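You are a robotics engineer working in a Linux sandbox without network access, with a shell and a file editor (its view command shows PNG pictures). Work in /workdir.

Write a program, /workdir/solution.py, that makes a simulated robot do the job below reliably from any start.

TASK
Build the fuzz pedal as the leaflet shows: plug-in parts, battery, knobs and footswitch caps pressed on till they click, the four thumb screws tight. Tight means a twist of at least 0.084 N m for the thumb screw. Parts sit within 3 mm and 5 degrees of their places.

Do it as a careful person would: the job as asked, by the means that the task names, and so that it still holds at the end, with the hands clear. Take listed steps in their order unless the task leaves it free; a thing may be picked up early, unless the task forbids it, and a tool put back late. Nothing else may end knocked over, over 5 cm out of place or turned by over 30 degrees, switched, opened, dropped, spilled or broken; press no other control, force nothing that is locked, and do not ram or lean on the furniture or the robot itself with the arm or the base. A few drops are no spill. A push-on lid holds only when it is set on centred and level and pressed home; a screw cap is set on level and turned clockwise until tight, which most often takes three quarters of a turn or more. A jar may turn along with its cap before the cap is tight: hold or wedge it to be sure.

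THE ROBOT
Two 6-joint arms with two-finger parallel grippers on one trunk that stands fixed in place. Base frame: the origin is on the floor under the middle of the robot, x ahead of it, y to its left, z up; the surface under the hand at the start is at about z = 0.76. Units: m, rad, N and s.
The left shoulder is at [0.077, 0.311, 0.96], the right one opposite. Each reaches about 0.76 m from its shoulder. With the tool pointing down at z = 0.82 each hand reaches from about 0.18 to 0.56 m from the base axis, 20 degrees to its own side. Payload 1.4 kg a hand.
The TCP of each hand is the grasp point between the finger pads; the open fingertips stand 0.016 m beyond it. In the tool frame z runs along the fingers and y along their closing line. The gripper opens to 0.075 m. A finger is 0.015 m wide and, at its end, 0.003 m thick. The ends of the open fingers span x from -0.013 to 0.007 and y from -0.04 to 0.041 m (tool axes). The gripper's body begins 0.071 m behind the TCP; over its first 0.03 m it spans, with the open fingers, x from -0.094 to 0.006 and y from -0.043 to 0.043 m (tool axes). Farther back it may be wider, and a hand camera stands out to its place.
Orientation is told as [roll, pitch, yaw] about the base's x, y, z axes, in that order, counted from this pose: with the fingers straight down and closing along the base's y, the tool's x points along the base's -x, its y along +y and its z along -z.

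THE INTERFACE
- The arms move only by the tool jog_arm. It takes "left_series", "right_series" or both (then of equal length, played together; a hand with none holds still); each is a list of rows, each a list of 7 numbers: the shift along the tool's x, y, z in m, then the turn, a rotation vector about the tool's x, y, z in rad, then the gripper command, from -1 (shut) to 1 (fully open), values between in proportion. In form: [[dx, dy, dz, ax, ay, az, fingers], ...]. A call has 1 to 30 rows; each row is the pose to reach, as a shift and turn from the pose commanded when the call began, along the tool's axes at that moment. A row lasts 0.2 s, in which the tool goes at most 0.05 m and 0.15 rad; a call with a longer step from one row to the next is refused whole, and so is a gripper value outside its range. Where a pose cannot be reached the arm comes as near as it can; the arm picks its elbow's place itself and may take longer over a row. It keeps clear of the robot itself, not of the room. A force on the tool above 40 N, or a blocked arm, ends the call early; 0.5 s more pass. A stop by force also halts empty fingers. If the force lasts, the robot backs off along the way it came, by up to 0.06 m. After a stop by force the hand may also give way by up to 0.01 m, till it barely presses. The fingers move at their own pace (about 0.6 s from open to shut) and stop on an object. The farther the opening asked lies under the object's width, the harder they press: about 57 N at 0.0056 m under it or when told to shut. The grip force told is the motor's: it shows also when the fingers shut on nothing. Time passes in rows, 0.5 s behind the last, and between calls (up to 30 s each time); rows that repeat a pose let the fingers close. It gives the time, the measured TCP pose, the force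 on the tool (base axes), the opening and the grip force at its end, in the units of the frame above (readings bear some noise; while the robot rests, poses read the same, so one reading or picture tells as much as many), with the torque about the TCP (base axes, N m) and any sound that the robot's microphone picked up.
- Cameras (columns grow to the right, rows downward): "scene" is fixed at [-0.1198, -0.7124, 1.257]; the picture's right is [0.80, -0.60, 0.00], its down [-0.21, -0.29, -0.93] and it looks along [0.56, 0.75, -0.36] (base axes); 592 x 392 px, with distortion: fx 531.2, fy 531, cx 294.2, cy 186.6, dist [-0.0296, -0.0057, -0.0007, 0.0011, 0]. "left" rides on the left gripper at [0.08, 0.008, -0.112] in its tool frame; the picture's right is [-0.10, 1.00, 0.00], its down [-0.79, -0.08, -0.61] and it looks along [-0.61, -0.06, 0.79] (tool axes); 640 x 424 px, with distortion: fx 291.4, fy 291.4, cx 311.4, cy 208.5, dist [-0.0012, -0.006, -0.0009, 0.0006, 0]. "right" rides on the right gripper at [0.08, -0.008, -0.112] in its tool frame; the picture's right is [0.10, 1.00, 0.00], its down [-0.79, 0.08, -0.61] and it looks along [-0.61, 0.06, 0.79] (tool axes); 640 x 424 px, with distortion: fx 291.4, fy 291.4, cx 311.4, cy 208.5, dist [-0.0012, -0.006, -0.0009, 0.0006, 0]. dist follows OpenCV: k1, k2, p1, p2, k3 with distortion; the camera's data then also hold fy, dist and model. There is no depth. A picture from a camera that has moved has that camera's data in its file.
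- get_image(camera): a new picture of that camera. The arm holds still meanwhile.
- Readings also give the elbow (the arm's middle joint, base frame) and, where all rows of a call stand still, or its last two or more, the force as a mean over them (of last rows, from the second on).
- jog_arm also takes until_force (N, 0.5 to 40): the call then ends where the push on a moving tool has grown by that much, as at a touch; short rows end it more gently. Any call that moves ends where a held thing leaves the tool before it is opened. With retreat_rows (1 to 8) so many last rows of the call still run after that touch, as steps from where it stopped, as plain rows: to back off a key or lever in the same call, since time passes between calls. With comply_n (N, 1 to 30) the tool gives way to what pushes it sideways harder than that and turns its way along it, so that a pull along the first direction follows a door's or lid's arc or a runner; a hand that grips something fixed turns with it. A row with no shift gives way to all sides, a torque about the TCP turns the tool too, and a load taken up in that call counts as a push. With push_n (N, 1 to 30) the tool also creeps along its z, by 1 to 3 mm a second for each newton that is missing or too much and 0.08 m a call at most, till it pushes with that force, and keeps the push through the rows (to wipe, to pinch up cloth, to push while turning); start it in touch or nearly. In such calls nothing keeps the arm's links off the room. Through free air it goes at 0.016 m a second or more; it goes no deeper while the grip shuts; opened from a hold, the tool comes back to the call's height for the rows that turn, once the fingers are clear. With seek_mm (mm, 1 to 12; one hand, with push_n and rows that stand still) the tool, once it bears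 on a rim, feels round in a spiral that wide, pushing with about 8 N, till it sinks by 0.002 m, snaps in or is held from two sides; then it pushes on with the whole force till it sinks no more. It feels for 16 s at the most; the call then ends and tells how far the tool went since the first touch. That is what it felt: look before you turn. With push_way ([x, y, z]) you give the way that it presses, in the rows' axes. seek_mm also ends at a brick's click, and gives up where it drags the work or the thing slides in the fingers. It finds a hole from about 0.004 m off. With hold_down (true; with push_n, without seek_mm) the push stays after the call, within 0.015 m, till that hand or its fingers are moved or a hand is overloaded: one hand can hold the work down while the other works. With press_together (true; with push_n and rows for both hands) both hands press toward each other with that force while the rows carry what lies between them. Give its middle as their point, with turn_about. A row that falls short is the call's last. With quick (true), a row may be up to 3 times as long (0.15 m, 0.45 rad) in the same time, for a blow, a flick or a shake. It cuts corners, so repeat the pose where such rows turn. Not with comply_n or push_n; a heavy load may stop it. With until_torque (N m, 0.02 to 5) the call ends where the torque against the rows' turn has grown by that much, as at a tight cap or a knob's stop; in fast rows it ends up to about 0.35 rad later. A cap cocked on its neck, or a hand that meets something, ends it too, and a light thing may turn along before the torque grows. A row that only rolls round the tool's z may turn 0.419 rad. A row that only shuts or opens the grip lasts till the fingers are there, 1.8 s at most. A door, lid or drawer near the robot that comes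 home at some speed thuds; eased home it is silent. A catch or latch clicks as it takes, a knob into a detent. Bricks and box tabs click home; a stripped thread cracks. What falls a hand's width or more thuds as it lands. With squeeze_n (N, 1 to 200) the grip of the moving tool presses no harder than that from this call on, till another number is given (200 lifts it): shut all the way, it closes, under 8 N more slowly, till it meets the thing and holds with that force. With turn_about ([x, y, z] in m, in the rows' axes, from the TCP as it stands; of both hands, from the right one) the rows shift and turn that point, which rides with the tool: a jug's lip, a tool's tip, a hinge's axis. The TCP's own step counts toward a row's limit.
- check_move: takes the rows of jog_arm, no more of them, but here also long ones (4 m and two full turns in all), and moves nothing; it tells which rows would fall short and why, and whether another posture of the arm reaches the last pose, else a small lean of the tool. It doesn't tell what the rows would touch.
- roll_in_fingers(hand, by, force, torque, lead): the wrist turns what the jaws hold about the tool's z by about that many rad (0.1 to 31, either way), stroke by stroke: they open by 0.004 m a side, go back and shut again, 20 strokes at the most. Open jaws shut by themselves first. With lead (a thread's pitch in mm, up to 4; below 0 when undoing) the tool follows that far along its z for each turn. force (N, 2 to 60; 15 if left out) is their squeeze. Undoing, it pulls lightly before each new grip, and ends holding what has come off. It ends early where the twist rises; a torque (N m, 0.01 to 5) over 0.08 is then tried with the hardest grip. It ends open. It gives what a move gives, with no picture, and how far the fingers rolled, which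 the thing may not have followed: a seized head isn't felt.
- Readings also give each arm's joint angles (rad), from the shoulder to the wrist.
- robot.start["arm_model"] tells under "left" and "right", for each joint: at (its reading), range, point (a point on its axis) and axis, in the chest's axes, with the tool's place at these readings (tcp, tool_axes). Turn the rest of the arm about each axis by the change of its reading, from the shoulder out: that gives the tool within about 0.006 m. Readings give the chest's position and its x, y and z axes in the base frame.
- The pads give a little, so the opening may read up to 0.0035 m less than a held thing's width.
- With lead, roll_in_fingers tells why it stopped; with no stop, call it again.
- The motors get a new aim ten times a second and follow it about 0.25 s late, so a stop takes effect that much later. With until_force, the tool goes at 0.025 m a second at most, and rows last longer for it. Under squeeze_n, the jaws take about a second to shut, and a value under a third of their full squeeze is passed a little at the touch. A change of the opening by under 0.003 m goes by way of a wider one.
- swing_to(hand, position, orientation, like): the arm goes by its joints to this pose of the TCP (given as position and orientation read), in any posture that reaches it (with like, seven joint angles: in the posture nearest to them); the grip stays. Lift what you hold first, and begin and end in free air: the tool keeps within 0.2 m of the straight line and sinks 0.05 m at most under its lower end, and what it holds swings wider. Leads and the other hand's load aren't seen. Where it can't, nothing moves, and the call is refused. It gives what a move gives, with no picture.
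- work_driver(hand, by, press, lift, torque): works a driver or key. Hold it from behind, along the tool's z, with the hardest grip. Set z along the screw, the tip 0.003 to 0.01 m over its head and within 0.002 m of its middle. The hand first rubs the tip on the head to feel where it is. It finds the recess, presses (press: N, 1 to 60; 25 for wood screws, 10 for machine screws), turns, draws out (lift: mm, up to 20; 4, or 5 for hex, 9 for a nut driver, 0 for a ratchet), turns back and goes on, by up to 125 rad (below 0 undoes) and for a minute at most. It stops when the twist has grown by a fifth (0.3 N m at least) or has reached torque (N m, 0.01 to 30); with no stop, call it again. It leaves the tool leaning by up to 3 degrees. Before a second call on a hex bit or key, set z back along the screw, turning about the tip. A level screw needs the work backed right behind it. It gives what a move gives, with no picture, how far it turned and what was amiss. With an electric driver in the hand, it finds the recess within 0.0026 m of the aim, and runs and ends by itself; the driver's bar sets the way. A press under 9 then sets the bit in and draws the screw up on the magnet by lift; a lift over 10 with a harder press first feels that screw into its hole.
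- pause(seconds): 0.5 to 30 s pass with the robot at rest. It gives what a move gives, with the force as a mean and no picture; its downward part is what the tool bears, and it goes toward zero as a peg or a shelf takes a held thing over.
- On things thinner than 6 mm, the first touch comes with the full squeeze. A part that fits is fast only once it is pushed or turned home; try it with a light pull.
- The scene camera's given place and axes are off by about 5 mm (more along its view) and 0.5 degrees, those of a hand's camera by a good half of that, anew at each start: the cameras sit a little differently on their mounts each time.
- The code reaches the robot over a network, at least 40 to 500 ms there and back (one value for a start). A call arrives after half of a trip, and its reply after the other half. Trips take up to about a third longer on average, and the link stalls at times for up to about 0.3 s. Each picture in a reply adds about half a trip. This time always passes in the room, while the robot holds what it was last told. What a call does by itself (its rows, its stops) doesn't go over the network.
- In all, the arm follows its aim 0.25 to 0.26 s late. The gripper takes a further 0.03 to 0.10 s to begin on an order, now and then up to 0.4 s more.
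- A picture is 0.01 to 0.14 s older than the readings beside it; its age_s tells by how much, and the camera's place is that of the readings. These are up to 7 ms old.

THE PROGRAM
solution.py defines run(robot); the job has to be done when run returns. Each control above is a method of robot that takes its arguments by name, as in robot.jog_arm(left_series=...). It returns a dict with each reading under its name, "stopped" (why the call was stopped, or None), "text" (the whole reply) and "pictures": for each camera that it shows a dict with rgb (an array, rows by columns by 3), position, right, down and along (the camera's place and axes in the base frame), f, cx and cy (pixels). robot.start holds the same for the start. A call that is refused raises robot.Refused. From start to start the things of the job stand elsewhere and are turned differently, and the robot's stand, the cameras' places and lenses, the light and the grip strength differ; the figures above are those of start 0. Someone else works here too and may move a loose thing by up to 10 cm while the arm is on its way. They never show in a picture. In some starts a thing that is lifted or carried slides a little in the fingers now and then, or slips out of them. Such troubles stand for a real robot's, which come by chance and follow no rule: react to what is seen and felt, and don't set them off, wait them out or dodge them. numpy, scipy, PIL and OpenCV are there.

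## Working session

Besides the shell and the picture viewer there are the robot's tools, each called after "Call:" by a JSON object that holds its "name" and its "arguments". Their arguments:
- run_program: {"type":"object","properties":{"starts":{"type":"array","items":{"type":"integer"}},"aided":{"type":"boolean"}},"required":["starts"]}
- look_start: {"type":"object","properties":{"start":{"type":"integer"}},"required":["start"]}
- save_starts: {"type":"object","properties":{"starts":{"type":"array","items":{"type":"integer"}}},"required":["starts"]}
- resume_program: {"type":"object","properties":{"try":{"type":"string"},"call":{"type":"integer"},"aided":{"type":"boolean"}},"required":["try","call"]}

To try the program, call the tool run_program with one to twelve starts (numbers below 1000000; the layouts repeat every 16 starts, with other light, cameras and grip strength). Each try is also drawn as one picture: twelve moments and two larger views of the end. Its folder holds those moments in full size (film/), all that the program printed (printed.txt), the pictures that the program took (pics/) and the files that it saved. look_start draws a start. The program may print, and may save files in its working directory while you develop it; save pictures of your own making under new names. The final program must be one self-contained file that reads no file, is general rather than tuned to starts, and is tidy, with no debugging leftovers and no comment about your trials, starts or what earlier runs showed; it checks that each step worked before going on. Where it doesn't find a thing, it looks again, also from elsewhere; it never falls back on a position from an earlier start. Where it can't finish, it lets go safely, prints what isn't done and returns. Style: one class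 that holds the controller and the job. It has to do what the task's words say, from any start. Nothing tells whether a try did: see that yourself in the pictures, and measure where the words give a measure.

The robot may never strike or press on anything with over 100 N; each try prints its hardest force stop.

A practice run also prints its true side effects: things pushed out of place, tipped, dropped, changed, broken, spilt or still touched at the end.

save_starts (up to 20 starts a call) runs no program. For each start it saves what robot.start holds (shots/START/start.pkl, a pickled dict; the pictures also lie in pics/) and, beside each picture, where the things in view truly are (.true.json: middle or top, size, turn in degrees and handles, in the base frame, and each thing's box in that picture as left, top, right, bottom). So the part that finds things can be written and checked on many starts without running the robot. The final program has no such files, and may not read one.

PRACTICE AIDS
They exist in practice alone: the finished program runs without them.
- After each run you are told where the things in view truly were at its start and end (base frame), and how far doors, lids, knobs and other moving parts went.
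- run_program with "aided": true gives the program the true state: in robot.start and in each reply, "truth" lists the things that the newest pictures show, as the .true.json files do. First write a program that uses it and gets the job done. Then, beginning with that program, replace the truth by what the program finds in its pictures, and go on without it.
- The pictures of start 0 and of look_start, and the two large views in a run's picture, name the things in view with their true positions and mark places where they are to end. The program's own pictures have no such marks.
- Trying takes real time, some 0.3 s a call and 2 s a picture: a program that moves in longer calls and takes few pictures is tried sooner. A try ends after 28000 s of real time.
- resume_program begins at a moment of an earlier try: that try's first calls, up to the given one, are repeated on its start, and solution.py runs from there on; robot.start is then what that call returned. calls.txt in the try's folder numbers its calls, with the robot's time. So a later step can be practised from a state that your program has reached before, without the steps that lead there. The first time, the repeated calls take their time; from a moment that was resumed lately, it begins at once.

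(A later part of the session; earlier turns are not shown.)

View /workdir/v/a.png

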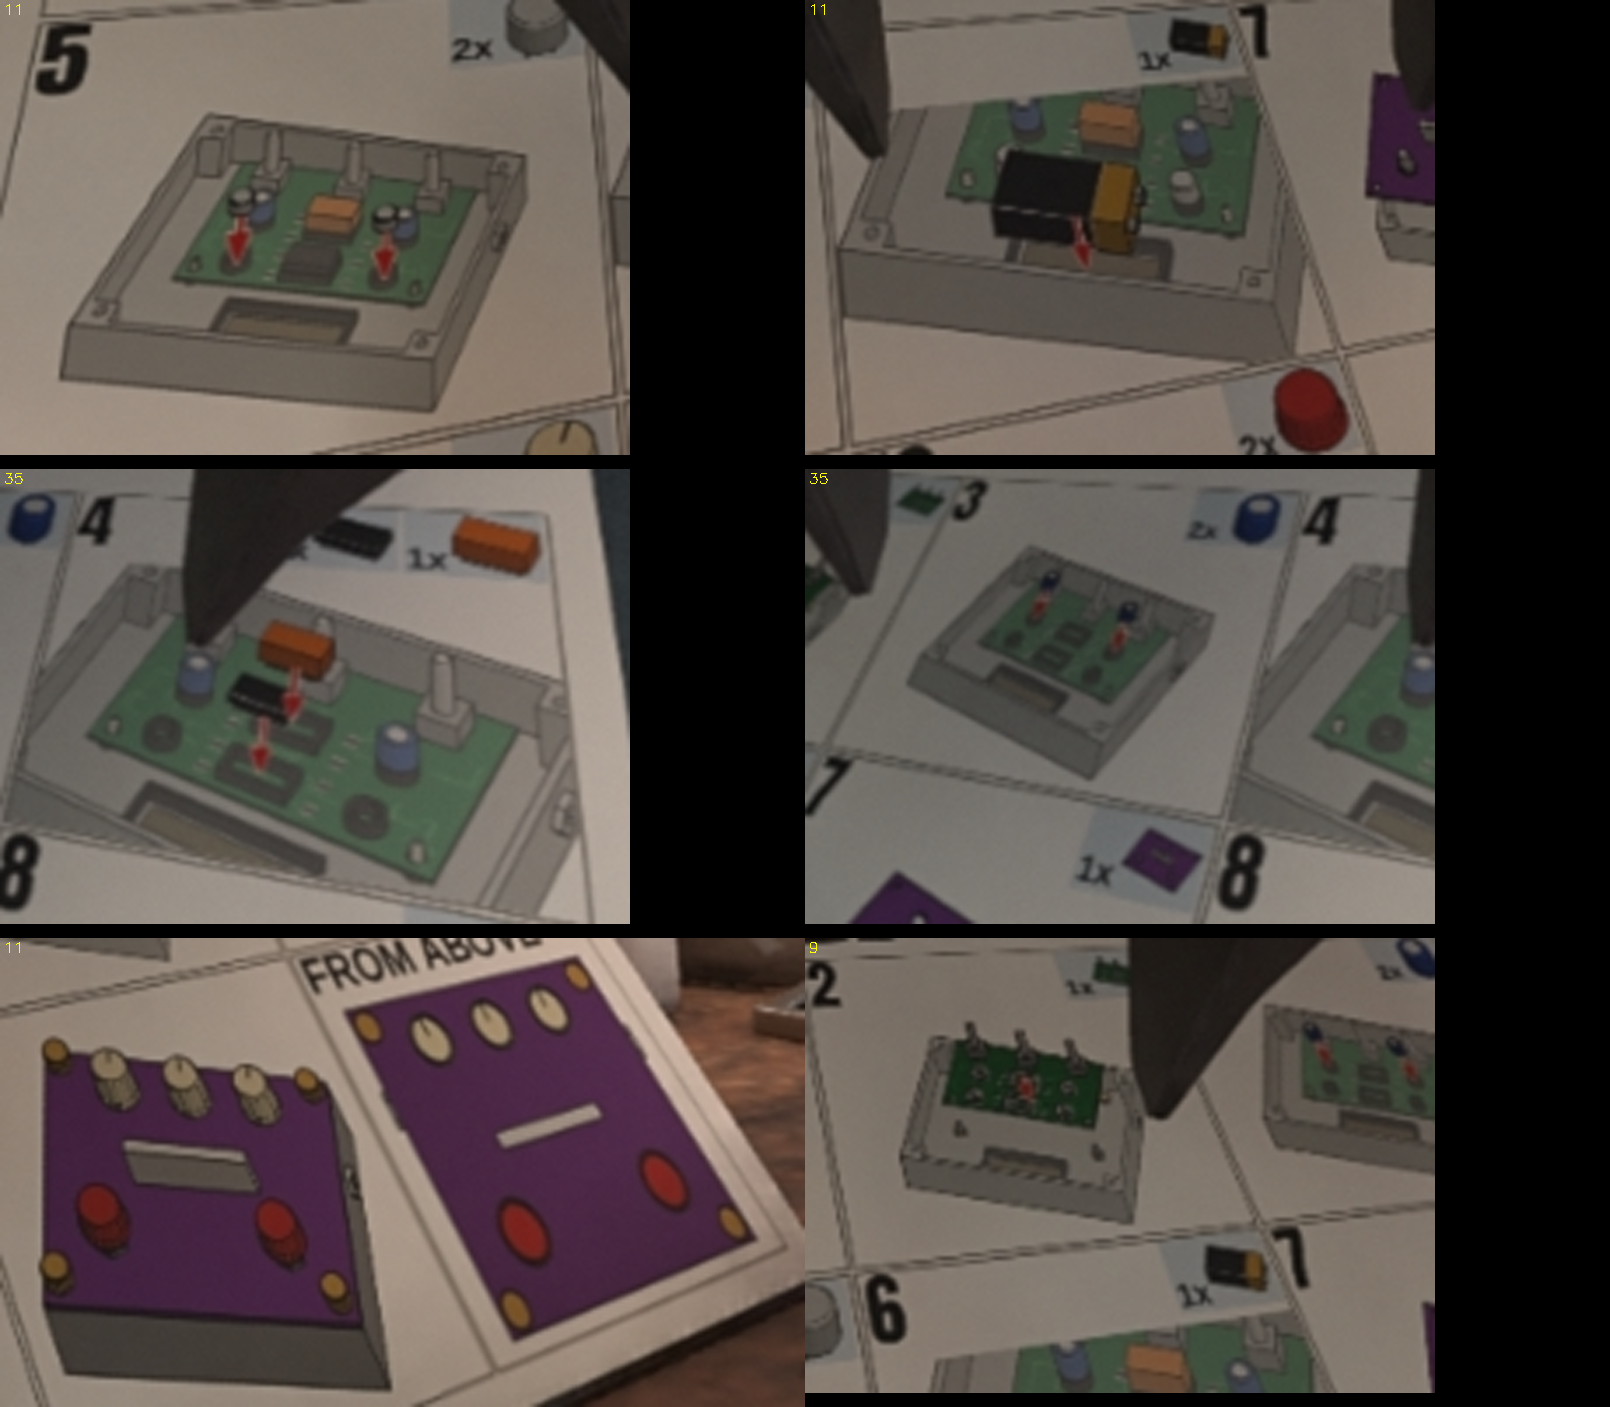

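View /workdir/v/b.png

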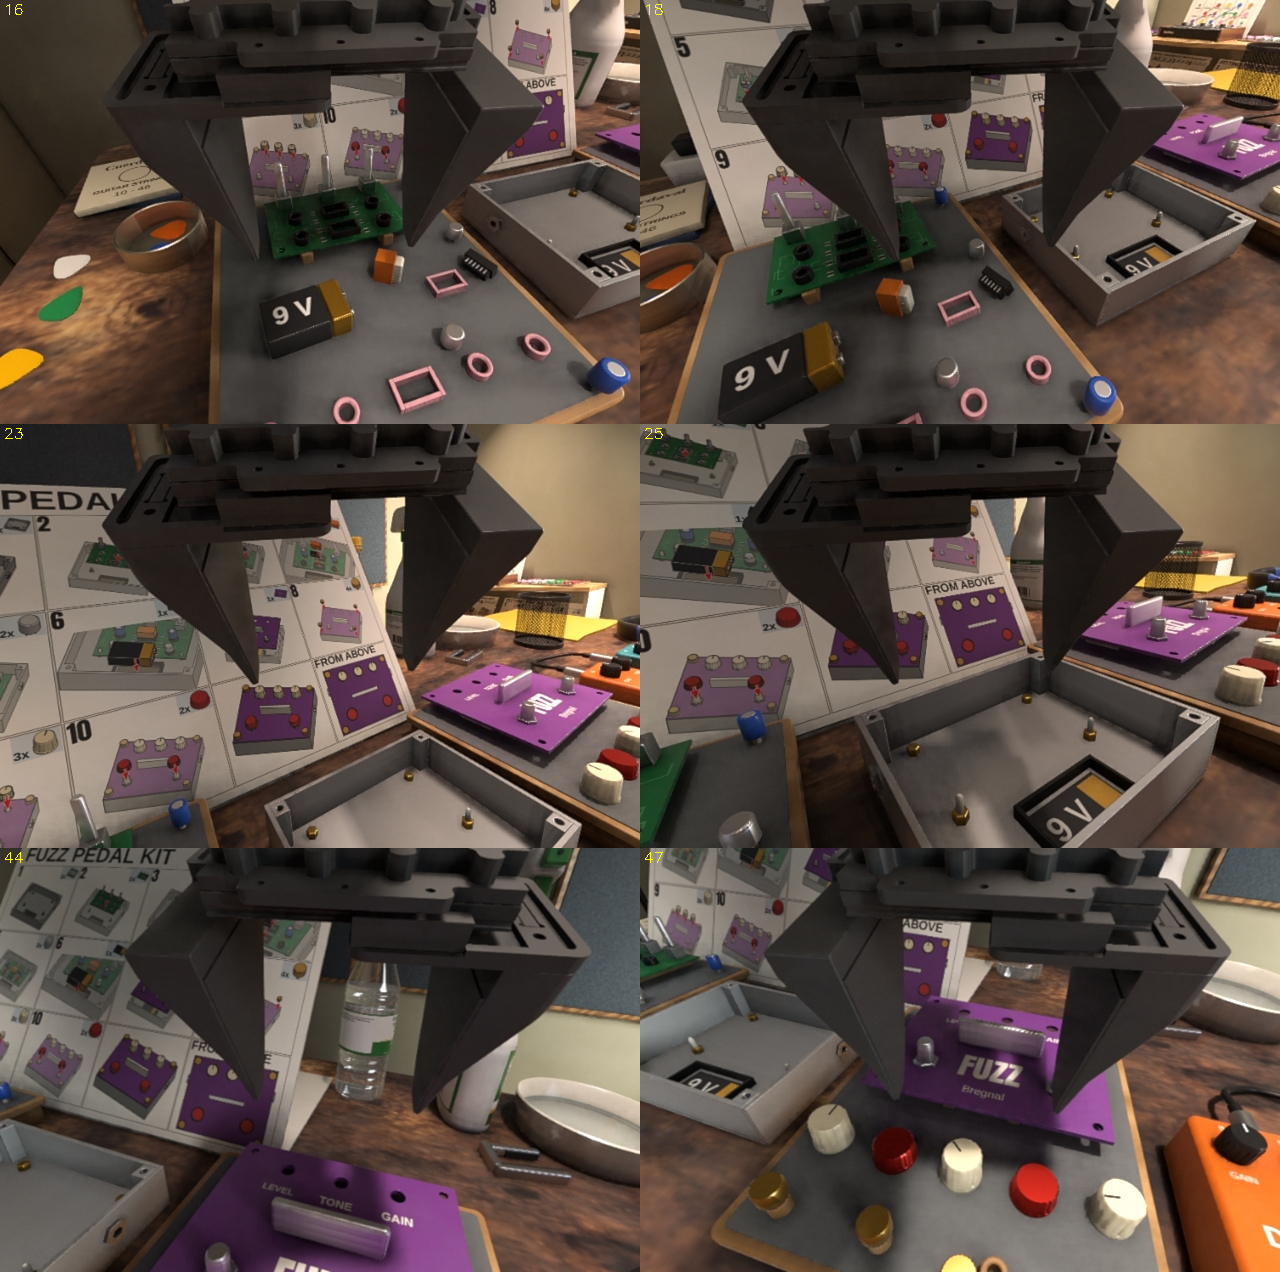

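```bash
cd /workdir; python3 dev/mont.py v/a.png runs/003_start10 2 3.2 14:240,255,490,424 18:230,225,480,394 25:220,210,470,380 47:60,240,310,424
```

```text
(no output)
```

View /workdir/v/a.png

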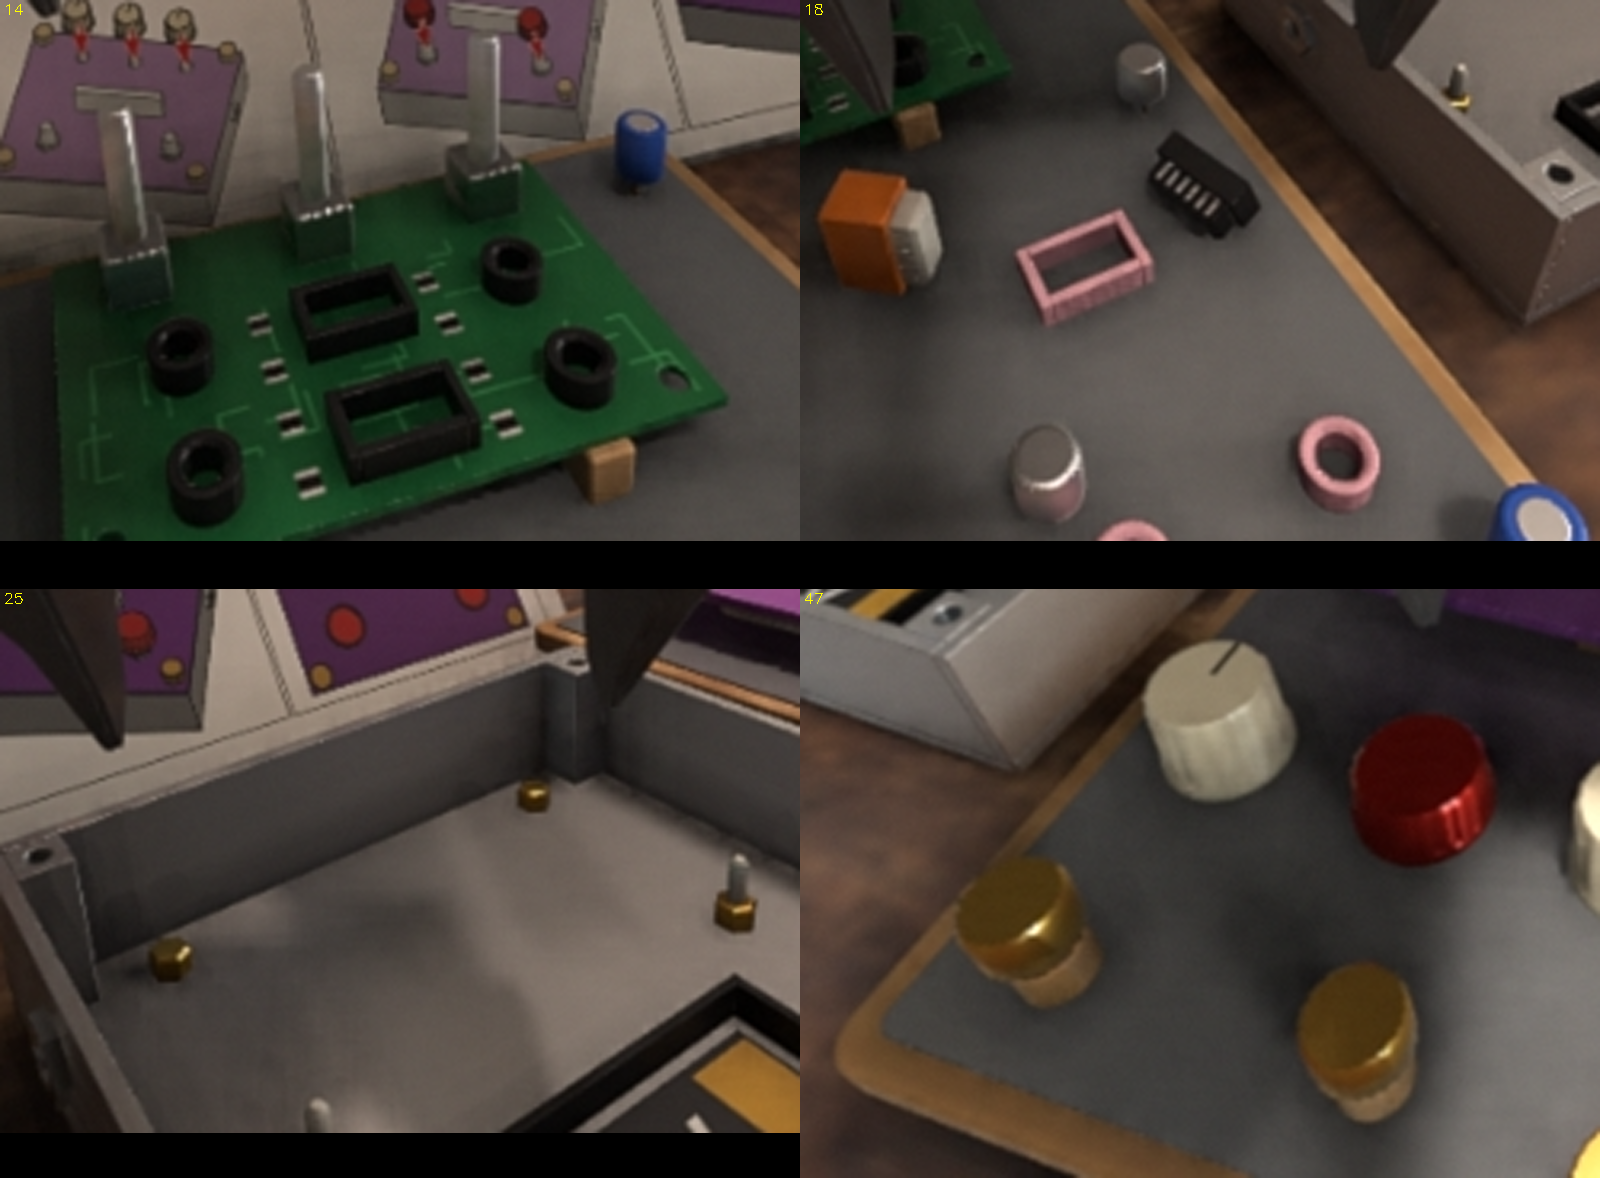

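```bash
cd /workdir; cat > dev/cam.py <<'EOF'
import numpy as np,cv2
def K(p): return np.array([[p['f'],0,p['cx']],[0,p.get('fy',p['f']),p['cy']],[0,0,1.]])
def Rc(p): return np.array([p['right'],p['down'],p['along']]).T
def proj(p,X):
    X=(np.atleast_2d(X)-p['position'])@Rc(p)
    return cv2.projectPoints(X,np.zeros(3),np.zeros(3),K(p),np.array(p['dist'],float))[0][:,0]
def ortho(p,x0,x1,y0,y1,z,res):
    xs=np.arange(x1,x0,-res);ys=np.arange(y1,y0,-res)
    X=np.stack(np.meshgrid(xs,ys,indexing='ij'),-1).reshape(-1,2);X=np.c_[X,np.full(len(X),z)]
    uv=proj(p,X).reshape(len(xs),len(ys),2).astype(np.float32)
    return cv2.remap(p['rgb'],uv[...,0],uv[...,1],cv2.INTER_CUBIC)
EOF
python3 -c "
import sys;sys.path.insert(0,'dev')
from cam import *
import pickle
L=pickle.load(open('runs/003_start10/log.pkl','rb'))
names=set()
for t,c,r,l in L:
    for x in r['truth']: names.add(x['name'])
print(names); print(L[9][2]['truth']); print(L[9][3].keys())
ims=[]
for i in range(16):
    d=pickle.load(open(f'shots/{i}/start.pkl','rb'))
    im=ortho(d['pictures']['scene'],0.42,0.72,-0.33,0.33,0.79,0.00125)[...,::-1].copy()
    im=np.clip(im*1.4,0,255).astype(np.uint8)
    for x in (0.5,0.6,0.7): cv2.line(im,(0,int((0.72-x)/0.00125)),(600,int((0.72-x)/0.00125)),(0,255,255),1)
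    for y in (-0.1,0,0.1): cv2.line(im,(int((0.33-y)/0.00125),0),(int((0.33-y)/0.00125),600),(0,255,255),1)
    cv2.putText(im,str(i),(3,14),0,0.5,(0,255,255),1)
    if i not in (0,): ims.append(im)
cv2.imwrite('v/a.png',np.vstack([np.hstack(ims[j*3:j*3+3]) for j in range(5)]))
"

```

```text
{'amplifier chip', 'pedal face panel', 'pedal battery', 'relay', 'capacitor', 'pedal knob', 'transistor', 'circuit board', 'thumb screw'}
[{'name': 'circuit board', 'centre': [0.618, 0.178, 0.817], 'size': [0.104, 0.066, 0.042], 'yaw': -90.0, 'tilt': 0, 'foot_top_z': [0.796, 0.838]}, {'name': 'pedal face panel', 'centre': [0.603, -0.21, 0.805], 'size': [0.145, 0.118, 0.032], 'yaw': -88.0, 'tilt': 0, 'foot_top_z': [0.789, 0.821]}, {'name': 'transistor', 'centre': [0.573, 0.101, 0.793], 'size': [0.01, 0.01, 0.014], 'yaw': -72.0, 'tilt': 0, 'foot_top_z': [0.786, 0.8]}, {'name': 'transistor', 'centre': [0.504, 0.15, 0.793], 'size': [0.01, 0.01, 0.014], 'yaw': -93.0, 'tilt': 0, 'foot_top_z': [0.786, 0.8]}, {'name': 'capacitor', 'centre': [0.646, 0.1, 0.795], 'size': [0.011, 0.011, 0.018], 'yaw': -48.0, 'tilt': 0, 'foot_top_z': [0.786, 0.804]}, {'name': 'capacitor', 'centre': [0.466, 0.097, 0.795], 'size': [0.011, 0.011, 0.018], 'yaw': 30.0, 'tilt': 0, 'foot_top_z': [0.786, 0.804]}, {'name': 'amplifier chip', 'centre': [0.543, 0.104, 0.791], 'size': [0.02, 0.011, 0.011], 'yaw': 18.0, 'tilt': 69, 'foot_top_z': [0.784, 0.798]}, {'name': 'relay', 'centre': [0.556, 0.161, 0.796], 'size': [0.02, 0.011, 0.017], 'yaw': -125.0, 'tilt': 90, 'foot_top_z': [0.786, 0.806]}, {'name': 'pedal battery', 'centre': [0.538, 0.218, 0.795], 'size': [0.049, 0.026, 0.017], 'yaw': -86.0, 'tilt': 0, 'foot_top_z': [0.786, 0.803]}, {'name': 'thumb screw', 'centre': [0.471, -0.143, 0.796], 'size': [0.013, 0.013, 0.018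], 'yaw': -178.0, 'tilt': 0, 'foot_top_z': [0.787, 0.805]}, {'name': 'thumb screw', 'centre': [0.473, -0.191, 0.796], 'size': [0.013, 0.013, 0.018], 'yaw': -178.0, 'tilt': 0, 'foot_top_z': [0.787, 0.805]}, {'name': 'thumb screw', 'centre': [0.467, -0.227, 0.795], 'size': [0.013, 0.013, 0.018], 'yaw': 59.0, 'tilt': 0, 'foot_top_z': [0.786, 0.804]}, {'name': 'thumb screw', 'centre': [0.476, -0.287, 0.796], 'size': [0.013, 0.013, 0.018], 'yaw': -178.0, 'tilt': 0, 'foot_top_z': [0.787, 0.805]}, {'name': 'pedal knob', 'centre': [0.51, -0.142, 0.794], 'size': [0.02, 0.02, 0.017], 'yaw': -88.0, 'tilt': 0, 'foot_top_z': [0.786, 0.803]}, {'name': 'pedal knob', 'centre': [0.513, -0.213, 0.794], 'size': [0.02, 0.02, 0.017], 'yaw': -38.0, 'tilt': 0, 'foot_top_z': [0.786, 0.803]}, {'name': 'pedal knob', 'centre': [0.515, -0.285, 0.794], 'size': [0.02, 0.02, 0.017], 'yaw': 12.0, 'tilt': 0, 'foot_top_z': [0.786, 0.803]}]
dict_keys(['stopped', 'text', 'clock', 'left_position', 'left_orientation', 'left_ft_force', 'left_ft_torque', 'left_width', 'left_gripper_force', 'left_joint angles', 'left_elbow', 'right_position', 'right_orientation', 'right_ft_force', 'right_ft_torque', 'right_width', 'right_gripper_force', 'right_joint angles', 'right_elbow', "left joints allow a turn about the tool's z of", 'chest position', 'chest axes', 'truth', 'pictures'])
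```

View /workdir/v/a.png

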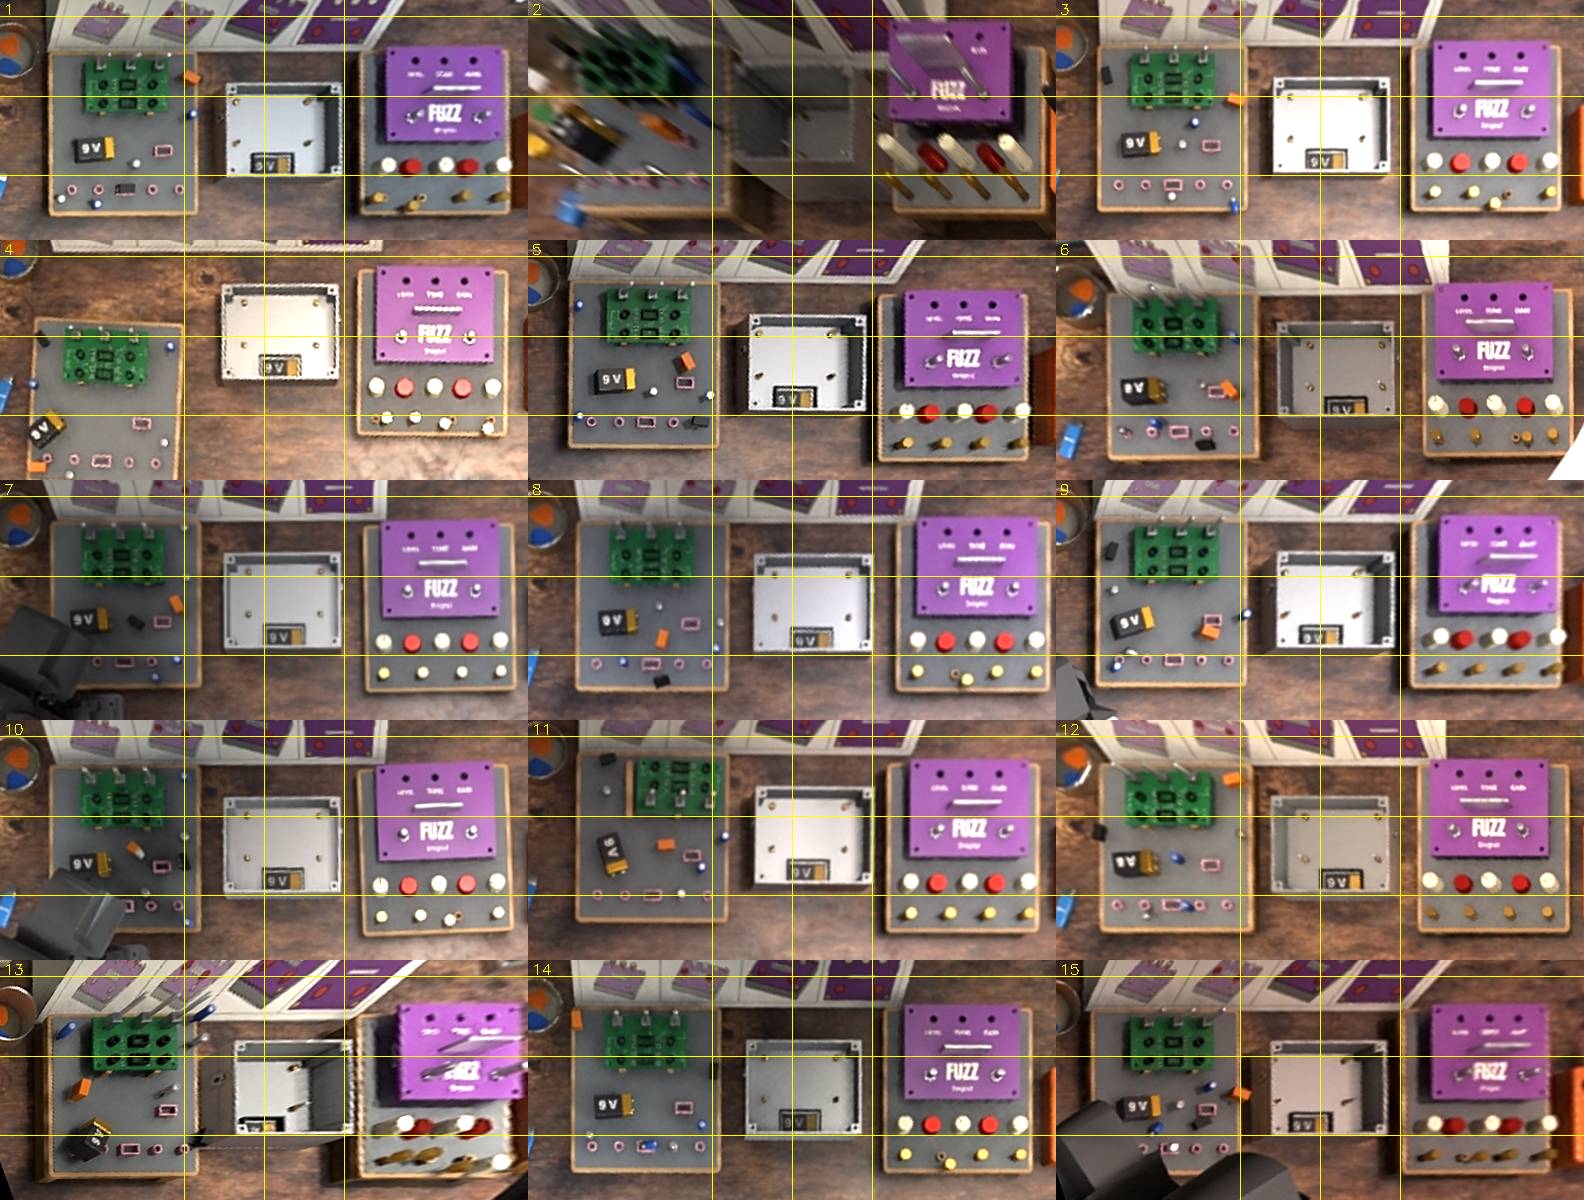

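```bash
cd /workdir; cat > solution.py <<'EOF'
import sys,os
sys.path.insert(0,'/workdir/dev')
from base import *
def run(robot):
    c=Ctl(robot); t0=time.time()
    rng=np.random.default_rng(0)
    D=[]
    for h,p,tilt in(('left',(0.54,0.02,0.88),30),('right',(0.52,-0.12,0.88),20)):
        p=np.array(p);R=c.tilted(h,p,tilt); A=c.arm[h]
        r=robot.swing_to(hand=h,position=list(p),orientation=list(R2rpy(R))); c.last=r; c.cmd[h]=(p,R)
        print(r['text'][:200], c.err(h,p,R))
        q0,_=A.ik(p,R,c.q(h))
        seq=list(np.arange(0,0.03,0.003))+list(np.arange(0.03,-0.03,-0.003))+list(np.arange(-0.03,0.001,0.003))
        for k,d in enumerate(seq):
            q=q0+d*np.array([1,1,1,1,1,1]); c.move(h,*A.fk(q)); D.append((h,'tri',q,c.q(h),c.last[h+'_ft_force'],c.pose(h),c.last['clock']))
        for k in range(25):
            q=q0+rng.uniform(-1,1,6)*0.03; c.move(h,*A.fk(q),hold=k%2); D.append((h,'rnd',q,c.q(h),c.last[h+'_ft_force'],c.pose(h),c.last['clock']))
        for k in range(3):
            c.last=robot.pause(seconds=2);D.append((h,'pause',q,c.q(h),c.last[h+'_ft_force'],c.pose(h),c.last['clock']))
        if h=='left': c.move(h,(0.35,0.25,0.98),R0)
    print('real',time.time()-t0)
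    pickle.dump(D,open('D.pkl','wb'))
    # push the enclosure's near wall sideways with shut fingers
    h='right'
    p=np.array((0.53,-0.05,0.83));R=c.tilted(h,p,25)
    c.move(h,p,R,g=-1,hold=3); c.snap(h); c.snap('scene')
    p=np.array((0.545,-0.05,0.795)); c.move(h,p,R,v=0.01,until_force=12); print(c.pose(h)[0],c.last[h+'_ft_force']); c.snap(h)
    c.move(h,p-(0.06,0,0),R,v=0.005,until_force=20); print(c.pose(h)[0],c.last[h+'_ft_force']); c.snap(h); c.snap('scene')
    c.move(h,c.cmd[h][0]+(0.01,0,0),R); c.move(h,c.cmd[h][0]+(0.0,0,0.08),R)
    c.move(h,(0.35,-0.2,0.98),R0)
    c.snap('scene')
    c.save()
    print('real',time.time()-t0)
EOF
```

```text
(no output)
```

Call:
{"name": "run_program", "arguments": {"starts": [14]}}

```text
start 14: the program ran to its end; ended at 152 s after 153 calls; force stops 0; side effects: none; picture: runs/004_start14/film.png
truly, at the start (base frame, m): circuit board middle [0.618, 0.178, 0.817], turned -90.0 degrees; pedal face panel middle [0.606, -0.218, 0.805], turned -90.0 degrees; transistor middle [0.502, 0.249, 0.793], turned 22.0 degrees; transistor middle [0.489, 0.144, 0.794], turned -90.0 degrees; capacitor middle [0.514, 0.108, 0.795], turned -119.0 degrees; capacitor middle [0.489, 0.174, 0.796], turned -168.0 degrees; amplifier chip middle [0.583, 0.093, 0.791], turned 177.0 degrees; relay middle [0.645, 0.265, 0.794], turned -174.0 degrees; pedal battery middle [0.538, 0.218, 0.795], turned -86.0 degrees; thumb screw middle [0.477, -0.146, 0.796], turned 180.0 degrees; thumb screw middle [0.465, -0.202, 0.795], turned -128.0 degrees; thumb screw middle [0.477, -0.242, 0.796], turned 180.0 degrees; thumb screw middle [0.477, -0.29, 0.796], turned 180.0 degrees; pedal knob middle [0.516, -0.146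, 0.794], turned -90.0 degrees; pedal knob middle [0.516, -0.218, 0.794], turned -40.0 degrees; pedal knob middle [0.516, -0.29, 0.794], turned 10.0 degrees
truly, at the end (base frame, m): circuit board middle [0.618, 0.178, 0.817], turned -90.0 degrees; pedal face panel middle [0.606, -0.218, 0.805], turned -90.0 degrees; transistor middle [0.502, 0.249, 0.793], turned 22.0 degrees; transistor middle [0.489, 0.144, 0.794], turned -90.0 degrees; capacitor middle [0.514, 0.108, 0.795], turned -119.0 degrees; capacitor middle [0.489, 0.174, 0.796], turned -168.0 degrees; amplifier chip middle [0.583, 0.093, 0.791], turned 177.0 degrees; relay middle [0.645, 0.265, 0.794], turned -174.0 degrees; pedal battery middle [0.538, 0.218, 0.795], turned -86.0 degrees; thumb screw middle [0.477, -0.146, 0.796], turned 180.0 degrees; thumb screw middle [0.465, -0.202, 0.795], turned -128.0 degrees; thumb screw middle [0.477, -0.242, 0.796], turned 180.0 degrees; thumb screw middle [0.477, -0.29, 0.796], turned 180.0 degrees; pedal knob middle [0.516, -0.146, 0.794], turned -90.0 degrees; pedal knob middle [0.516, -0.218, 0.794], turned -40.0 degrees; pedal knob middle [0.516, -0.29, 0.794], turned 10.0 degrees
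clock: 1.6
left_position: [0.5355, 0.0151, 0.8862]
left_orientation: [-0.002, -0.525, -0.546]
left_ft_force: [-6.3, 3.7, 0.1]
left_ft_torque: [-0.02, 0.05, -0.04]
left_width: 0.0748
left_gripper_force (array([-4.5, -4.9,  6.2]), array([-0.1, -0. , -1.1]))
clock: 72.4
left_position: [0.3529, 0.2491, 0.977]
left_orientation: [0.002, -0.005, -0.001]
left_ft_force: [2.0, 0.0, 0.4]
left_ft_torque: [0.01, -0.04, 0.03]
left_width: 0.0748
left_gripper_force: 0 (array([-2.3,  2.8,  4. ]), array([ 0. , -0.4,  0.7]))
real 162.4180850982666
[ 0.5417 -0.0491  0.799 ] [-5.4, -2.0, -0.1]
[ 0.5007 -0.0495  0.7984] [5.5, 1.9, -1.1]
real 186.3949625492096
```

```bash
cd /workdir; python3 -c "
import pickle,numpy as np
np.set_printoptions(linewidth=200,suppress=True,precision=1)
D=pickle.load(open('runs/004_start14/D.pkl','rb'))
pq=None
for i,(h,k,q,qm,f,pose,t) in enumerate(D):
    if h=='left' or k=='tri' and i%3==0: print(h[0],k,round(t,1),np.round((q-pq)*1000).astype(int) if pq is not None else '',np.round((qm-q)*1000).astype(int),f)
    pq=q
"; ls runs/004_start14/pics | grep png | tr '\n' ' '
```

```text
l tri 2.4  [  8  -9 -10  14  -2  -5] [-1.5, 0.7, 0.5]
l tri 3.2 [3 3 3 3 3 3] [  5 -14   3  -5  -5  -6] [-5.2, 2.2, -0.6]
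l tri 4.1 [3 3 3 3 3 3] [  4 -15   1  -6  -8  -8] [-2.1, 0.7, 0.7]
l tri 4.9 [3 3 3 3 3 3] [  1 -16  -2  -7  -6  -2] [-0.5, -0.2, 0.5]
l tri 5.7 [3 3 3 3 3 3] [ -1 -10  -1   2  -7  -3] [-4.6, 3.4, -0.2]
l tri 6.6 [3 3 3 3 3 3] [ -2 -17   3  -5  -5  -5] [1.6, 0.3, 0.6]
l tri 7.4 [3 3 3 3 3 3] [ -5 -15   0  -4  -8  -4] [-1.0, 2.3, 1.5]
l tri 8.2 [3 3 3 3 3 3] [ -4 -18   4  -9  -5  -7] [0.9, 0.2, 0.6]
l tri 9.2 [3 3 3 3 3 3] [ -4 -15   1  -8  -5  -5] [-3.2, 2.6, 0.1]
l tri 10.0 [3 3 3 3 3 3] [ -7 -17  -1 -11 -10  -8] [1.6, 0.0, 0.1]
l tri 10.9 [3 3 3 3 3 3] [ -6 -16  -2  -9 -11 -11] [1.4, -0.2, 0.9]
l tri 11.7 [-3 -3 -3 -3 -3 -3] [ -3 -15   3  -8  -3  -4] [0.2, 0.2, 1.2]
l tri 12.6 [-3 -3 -3 -3 -3 -3] [ 0 -8  1  0 -2 -1] [0.2, 0.0, -0.1]
l tri 13.5 [-3 -3 -3 -3 -3 -3] [ 1 -5  5  1  1  2] [-0.9, 1.1, -0.8]
l tri 14.3 [-3 -3 -3 -3 -3 -3] [ 2 -1  5  6  3  5] [-6.3, 3.2, -1.6]
l tri 15.2 [-3 -3 -3 -3 -3 -3] [3 2 3 9 1 2] [-2.0, 1.0, -0.5]
l tri 16.0 [-3 -3 -3 -3 -3 -3] [ 6  5 -1 10  4  5] [-4.0, 1.9, -1.3]
l tri 16.8 [-3 -3 -3 -3 -3 -3] [ 8  8  0 12  7  7] [-3.3, 1.9, -1.8]
l tri 17.7 [-3 -3 -3 -3 -3 -3] [ 9 11  5 10 10 10] [-2.1, 0.5, -2.4]
l tri 18.6 [-3 -3 -3 -3 -3 -3] [ 7 14  8  6  6  6] [0.3, -1.0, -0.4]
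l tri 19.4 [-3 -3 -3 -3 -3 -3] [ 6 19  0 10  7  9] [-2.2, 0.8, -1.3]
l tri 20.2 [-3 -3 -3 -3 -3 -3] [ 6 20  3 10  3  6] [-0.9, -1.0, -1.3]
l tri 21.1 [-3 -3 -3 -3 -3 -3] [ 7 13  6  1  6  9] [3.5, -2.9, 0.3]
l tri 21.9 [-3 -3 -3 -3 -3 -3] [ 5 18  4  5  4  4] [-0.9, -0.4, -0.3]
l tri 22.8 [-3 -3 -3 -3 -3 -3] [ 4 17  5  3  5  7] [-2.3, 1.0, -1.2]
l tri 23.6 [-3 -3 -3 -3 -3 -3] [ 4 17  8  4  1  5] [0.8, -1.0, -0.7]
l tri 24.4 [-3 -3 -3 -3 -3 -3] [ 7 18 10  4  6  8] [-2.7, 1.6, -2.2]
l tri 25.3 [-3 -3 -3 -3 -3 -3] [ 8 21  4  9  9  9] [-4.3, 2.6, -1.6]
l tri 26.1 [-3 -3 -3 -3 -3 -3] [ 6 17  5  6  5  5] [5.2, -3.3, 0.2]
l tri 26.9 [-3 -3 -3 -3 -3 -3] [ 5 20  3  9  6  6] [-0.2, -0.1, -1.4]
l tri 27.9 [-3 -3 -3 -3 -3 -3] [ 5 16  6  9  5  2] [5.3, -3.7, 0.0]
l tri 28.8 [3 3 3 3 3 3] [ 3  9  5  2  4 -1] [5.0, -2.4, 0.5]
l tri 29.6 [3 3 3 3 3 3] [ 0  8  0  1 -1 -4] [0.6, 0.0, -0.5]
l tri 30.5 [3 3 3 3 3 3] [ 1  5 -3 -2  2 -2] [-3.2, 3.1, -1.6]
l tri 31.3 [3 3 3 3 3 3] [-2  0 -3 -7 -1 -5] [4.2, -2.1, 1.0]
l tri 32.3 [3 3 3 3 3 3] [-3 -3 -2 -3 -4 -4] [3.3, -2.1, 0.7]
l tri 33.1 [3 3 3 3 3 3] [-3 -6 -5 -2 -2 -7] [-2.5, 2.2, -0.2]
l tri 34.0 [3 3 3 3 3 3] [-4 -9 -5 -7 -3 -3] [-0.9, 0.1, -0.2]
l tri 34.8 [3 3 3 3 3 3] [ -5 -12  -2  -8  -6  -6] [2.0, 0.4, 1.5]
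l tri 35.6 [3 3 3 3 3 3] [ -5 -13  -5  -9  -6  -6] [-3.6, 2.0, -0.2]
l tri 36.5 [3 3 3 3 3 3] [ -4  -9 -10  -2  -7  -7] [-2.1, 1.3, 0.0]
l rnd 37.3 [  8 -14 -28 -29  19  25] [ -7   4  13  11 -10  -8] [-1.3, 1.1, -1.7]
l rnd 38.5 [ -2  28  30  55   0 -55] [ -5 -12   0 -12  -3   4] [-1.8, 2.0, 0.6]
l rnd 39.4 [ 15 -42  11 -46   3  32] [-3 26 -7  9 -6 -4] [0.5, 1.0, -0.1]
l rnd 40.4 [-33  23 -42  -3 -12   6] [ 6  9 17  7  2 -4] [-3.8, 2.5, -2.5]
l rnd 41.5 [19 -2 58 51  1  0] [ -8   3  -4 -15  -1  -6] [5.7, -3.1, 1.5]
l rnd 42.5 [  4   0 -52 -16 -10 -20] [-3  9  7  8  4  6] [-3.0, 0.9, -1.7]
l rnd 43.4 [-12  30  48 -22   3   1] [  5 -24  -1  -2   3   6] [-1.1, -0.6, 1.1]
l rnd 44.5 [  7 -33 -33  32 -21  18] [ 0 19  4  3  6 -4] [-1.9, 1.5, -0.9]
l rnd 45.3 [-31  30  24 -39  39 -34] [  5 -10 -13  16  -8  10] [-1.6, 1.1, 0.5]
l rnd 46.3 [ 15 -41 -20  33 -39   0] [-5 28  5 -2  5  6] [-0.3, 1.1, -1.4]
l rnd 47.2 [  4   3 -22 -13   4  37] [-2 16 13  2  3 -5] [-4.1, 2.9, -1.8]
l rnd 48.2 [-12  45  16 -28  20  15] [  5 -13  -6   3  -8  -7] [-1.4, 0.0, 1.0]
l rnd 49.1 [14  1  8 19 -1  4] [ -4 -16   2 -16  -2  -6] [-4.0, 2.5, 0.4]
l rnd 50.1 [ 31 -30  15   4  -5 -13] [-5 11 -8 -7  1  7] [1.1, -1.3, 0.9]
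l rnd 50.9 [-32  16  -3  26 -25  -3] [  6  -2  -3 -10   7   3] [1.9, -2.7, 0.3]
l rnd 52.0 [ 31  14 -42  -4  52  14] [ -9 -14  22  -5  -7  -4] [-5.3, 4.2, 0.2]
l rnd 52.8 [-47   0  53  -2 -30 -43] [  4  -6 -16  -2   4   7] [-2.6, 1.1, 0.4]
l rnd 53.8 [ 39  -3 -37 -17  -2  42] [-10   0  -3   8   0 -12] [-4.4, 3.7, -0.3]
l rnd 54.7 [-46 -11  21 -31  17 -55] [  4  10 -17  13 -10   5] [4.4, -2.9, -0.4]
l rnd 55.7 [ 43 -13  19   2   7   3] [-6 18 -5  1 -3  0] [-2.4, 1.9, -1.5]
l rnd 56.5 [-25  -5   2  30 -35  10] [  8  25 -12   1   3  -7] [0.6, 0.1, -1.2]
l rnd 57.6 [ 33 -12 -50 -16  20  19] [-6 11 20  4 -3 -6] [-0.4, 0.4, -1.7]
l rnd 58.5 [-5 20 10  7 14  4] [ -6  -9  12  -9  -5 -10] [-1.9, 2.3, 0.1]
l rnd 59.6 [  9 -11  16  11   2 -29] [ -8   0  -1 -10  -4   2] [1.7, -1.2, 1.4]
l rnd 60.4 [-33  32 -31  14 -26  41] [  7 -27  21 -19   1  -8] [-2.5, 1.4, -0.5]
l pause 63.0 [0 0 0 0 0 0] [  5 -27  21 -19   1  -8] [-1.9, 1.1, 0.1]
l pause 65.7 [0 0 0 0 0 0] [  5 -25  21 -19   1  -8] [-3.5, 0.7, 1.2]
l pause 68.3 [0 0 0 0 0 0] [  5 -25  21 -19   1  -8] [-2.3, 1.0, -0.1]
r tri 73.2 [-149 -132  174  116    5  -20] [  6 -15   9  -3   0  -7] [-4.6, -1.4, -0.1]
r tri 75.8 [3 3 3 3 3 3] [-2 -7 -2  6 -7 -4] [-5.6, -2.8, -0.8]
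r tri 78.3 [3 3 3 3 3 3] [ -5 -12  -2  -1  -8  -9] [-4.1, -2.1, 0.5]
r tri 81.0 [3 3 3 3 3 3] [-4 -9 -4  0 -5 -6] [4.2, 0.4, 1.3]
r tri 83.6 [-3 -3 -3 -3 -3 -3] [-3 -3 -5  7 -2 -3] [1.6, 1.2, 0.7]
r tri 86.2 [-3 -3 -3 -3 -3 -3] [5 6 1 9 6 6] [-1.5, -0.1, -0.1]
r tri 88.8 [-3 -3 -3 -3 -3 -3] [ 7 15  4  5  6  8] [-2.5, -0.8, -2.9]
r tri 91.3 [-3 -3 -3 -3 -3 -3] [ 7 14  1  4  6  8] [6.9, 3.5, 0.0]
r tri 93.8 [-3 -3 -3 -3 -3 -3] [ 7 11  8 -5  8  9] [3.5, 2.1, 0.1]
r tri 96.6 [-3 -3 -3 -3 -3 -3] [ 2 13  9  3  2  5] [-1.4, -0.1, -1.0]
r tri 99.3 [-3 -3 -3 -3 -3 -3] [ 3 13  7  1  4  4] [-0.9, -0.1, -0.5]
r tri 101.8 [3 3 3 3 3 3] [-1  4  0 -4 -4 -5] [-3.5, -0.7, -0.4]
r tri 104.3 [3 3 3 3 3 3] [ -7  -5   1   1 -11  -7] [-1.7, -1.1, -0.7]
r tri 106.8 [3 3 3 3 3 3] [ -5 -14   1  -5 -11  -7] [2.7, -0.3, 0.8]
000_left.png 000_right.png 000_scene.png 166_right.png 168_scene.png 170_right.png 172_right.png 173_scene.png 177_scene.png 
```

```bash
cd /workdir; python3 dev/mont.py v/a.png runs/004_start14 2 1 170 172 168:100,50,400,300 177:100,50,400,300
```

```text
(no output)
```

View /workdir/v/a.png

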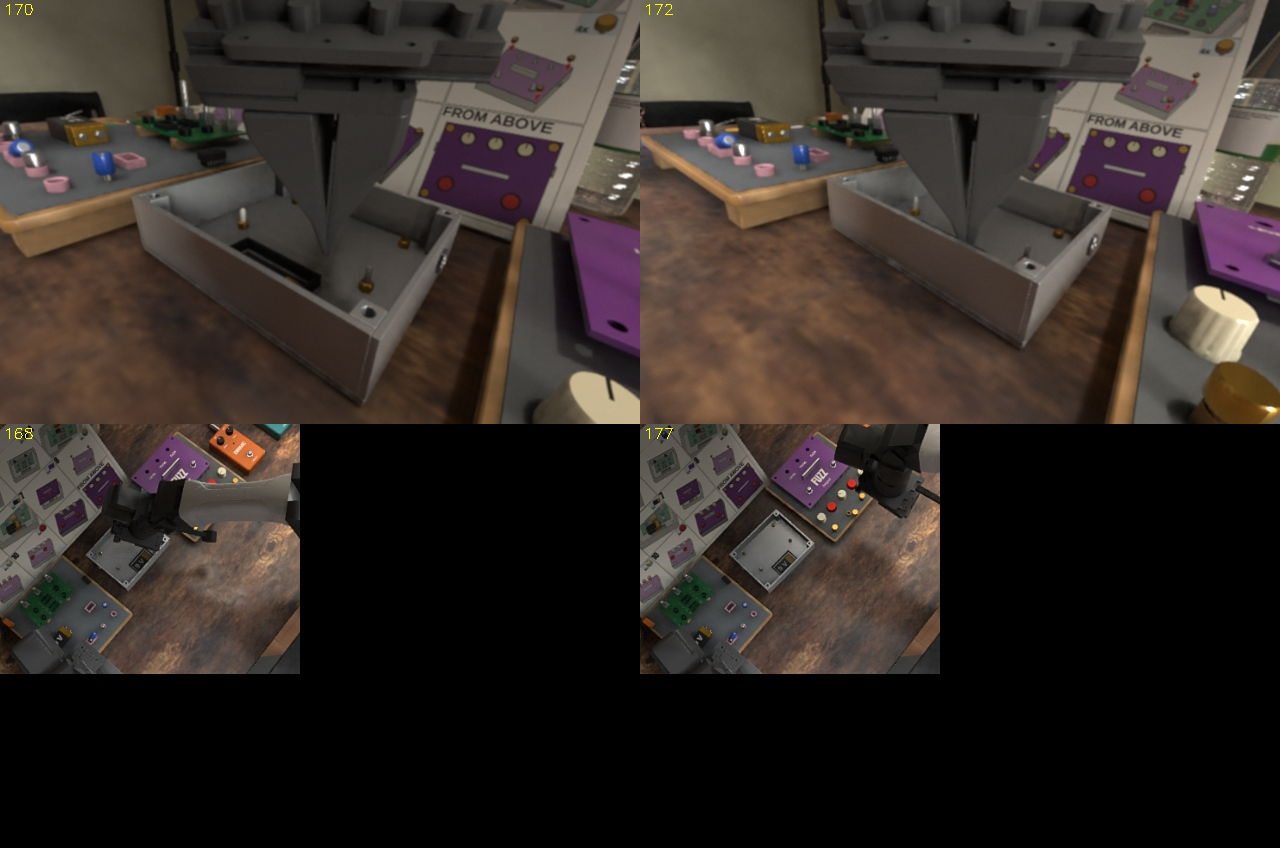

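```bash
cd /workdir; cat > solution.py <<'EOF'
import sys,os
sys.path.insert(0,'/workdir/dev')
from base import *
def run(robot):
    c=Ctl(robot); t0=time.time()
    rng=np.random.default_rng(0)
    def sw(h,p,R):
        p=np.array(p,float); q,e=c.arm[h].ik(p,R,c.q(h))
        if e>1e-3: print('unreach',h,p); return False
        c.move(h,p,R,hold=1); return True
    def Rl(yaw,lean): return rv([0,0,np.radians(yaw)])@rv([0,-np.radians(lean),0])@R0
    # look at the right gripper with the left camera
    sw('right',(0.36,-0.12,0.93),Rl(0,0))
    sw('left',(0.33,0.12,0.96),Rl(-60,20))
    sw('left',(0.33,0.04,0.93),Rl(-90,40)); c.snap('left','grip')
    c.move('right',*c.cmd['right'],g=-1,hold=4); c.snap('left','grip')
    sw('right',(0.36,-0.12,0.93),Rl(45,0)); c.snap('left','grip')
    sw('right',(0.36,-0.12,0.93),Rl(90,0)); c.snap('left','grip')
    c.move('right',*c.cmd['right'],g=1,hold=4); c.snap('left','grip')
    sw('right',(0.36,-0.12,0.93),Rl(0,0))
    sw('right',(0.33,-0.09,0.91),Rl(0,0)); c.snap('left','grip')
    sw('right',(0.3,-0.35,0.98),Rl(0,0))
    sw('left',(0.35,0.15,0.98),Rl(0,0))
    V={'left':[(0.45,0.2,0.95,0,0),(0.5,0.2,0.92,-10,5),(0.54,0.22,0.90,-30,10),(0.58,0.24,0.89,-40,22),(0.6,0.2,0.88,0,22),(0.6,0.16,0.88,25,35),(0.56,0.14,0.88,20,25),(0.62,0.18,0.87,-10,27),
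       (0.55,0.1,0.88,-20,18),(0.5,0.12,0.86,-50,5),(0.5,0.15,0.85,10,0),(0.5,0.2,0.84,40,0),(0.46,0.05,0.92,-30,5),(0.53,0.02,0.9,-30,22),(0.57,0.0,0.86,-30,33),(0.54,0.0,0.85,-60,28),(0.52,0.0,0.85,-10,28),(0.48,-0.05,0.9,-50,20),(0.40,0.1,0.98,-20,0)],
      'right':[(0.45,-0.2,0.95,0,0),(0.5,-0.2,0.92,10,5),(0.54,-0.22,0.90,30,10),(0.58,-0.24,0.89,40,22),(0.6,-0.2,0.88,0,22),(0.6,-0.2,0.88,-25,30),(0.63,-0.21,0.86,10,27),(0.5,-0.2,0.85,-30,0),(0.5,-0.15,0.85,10,0),(0.48,-0.26,0.84,40,0),
       (0.55,-0.1,0.88,20,18),(0.46,-0.05,0.92,30,5),(0.53,-0.02,0.9,30,22),(0.58,-0.03,0.86,30,31),(0.55,-0.04,0.84,60,28),(0.53,-0.04,0.84,0,24),(0.52,-0.04,0.82,30,14),(0.48,0.05,0.9,50,20),(0.40,-0.1,0.98,20,0)]}
    for h in V:
        for x,y,z,yaw,lean in V[h]:
            if sw(h,(x,y,z),Rl(yaw,lean)): c.snap(h,'survey')
        sw(h,(0.3,0.35 if h=='left' else -0.35,0.98),R0)
    h='right'
    p=np.array((0.52,-0.05,0.85));R=c.tilted(h,p,18)
    c.move(h,p,R,g=-1,hold=3)
    p=np.array((0.52,-0.05,0.79)); c.move(h,p,R,v=0.01,until_force=12); print(c.pose(h)[0],c.last[h+'_ft_force']); c.snap(h)
    for k in range(6):
        c.move(h,c.cmd[h][0]-(0.01,0,0),R,v=0.005,hold=2); print(c.cmd[h][0],c.pose(h)[0],c.last[h+'_ft_force'])
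        if abs(c.last[h+'_ft_force'][0])>25: break
    c.snap(h); c.snap('scene')
    c.move(h,c.pose(h)[0]+(0.02,0,0),R); c.move(h,c.cmd[h][0]+(0.0,0,0.08),R)
    c.move(h,(0.35,-0.2,0.98),R0)
    c.snap('scene')
    c.save()
    print('real',time.time()-t0)
EOF
```

```text
(no output)
```

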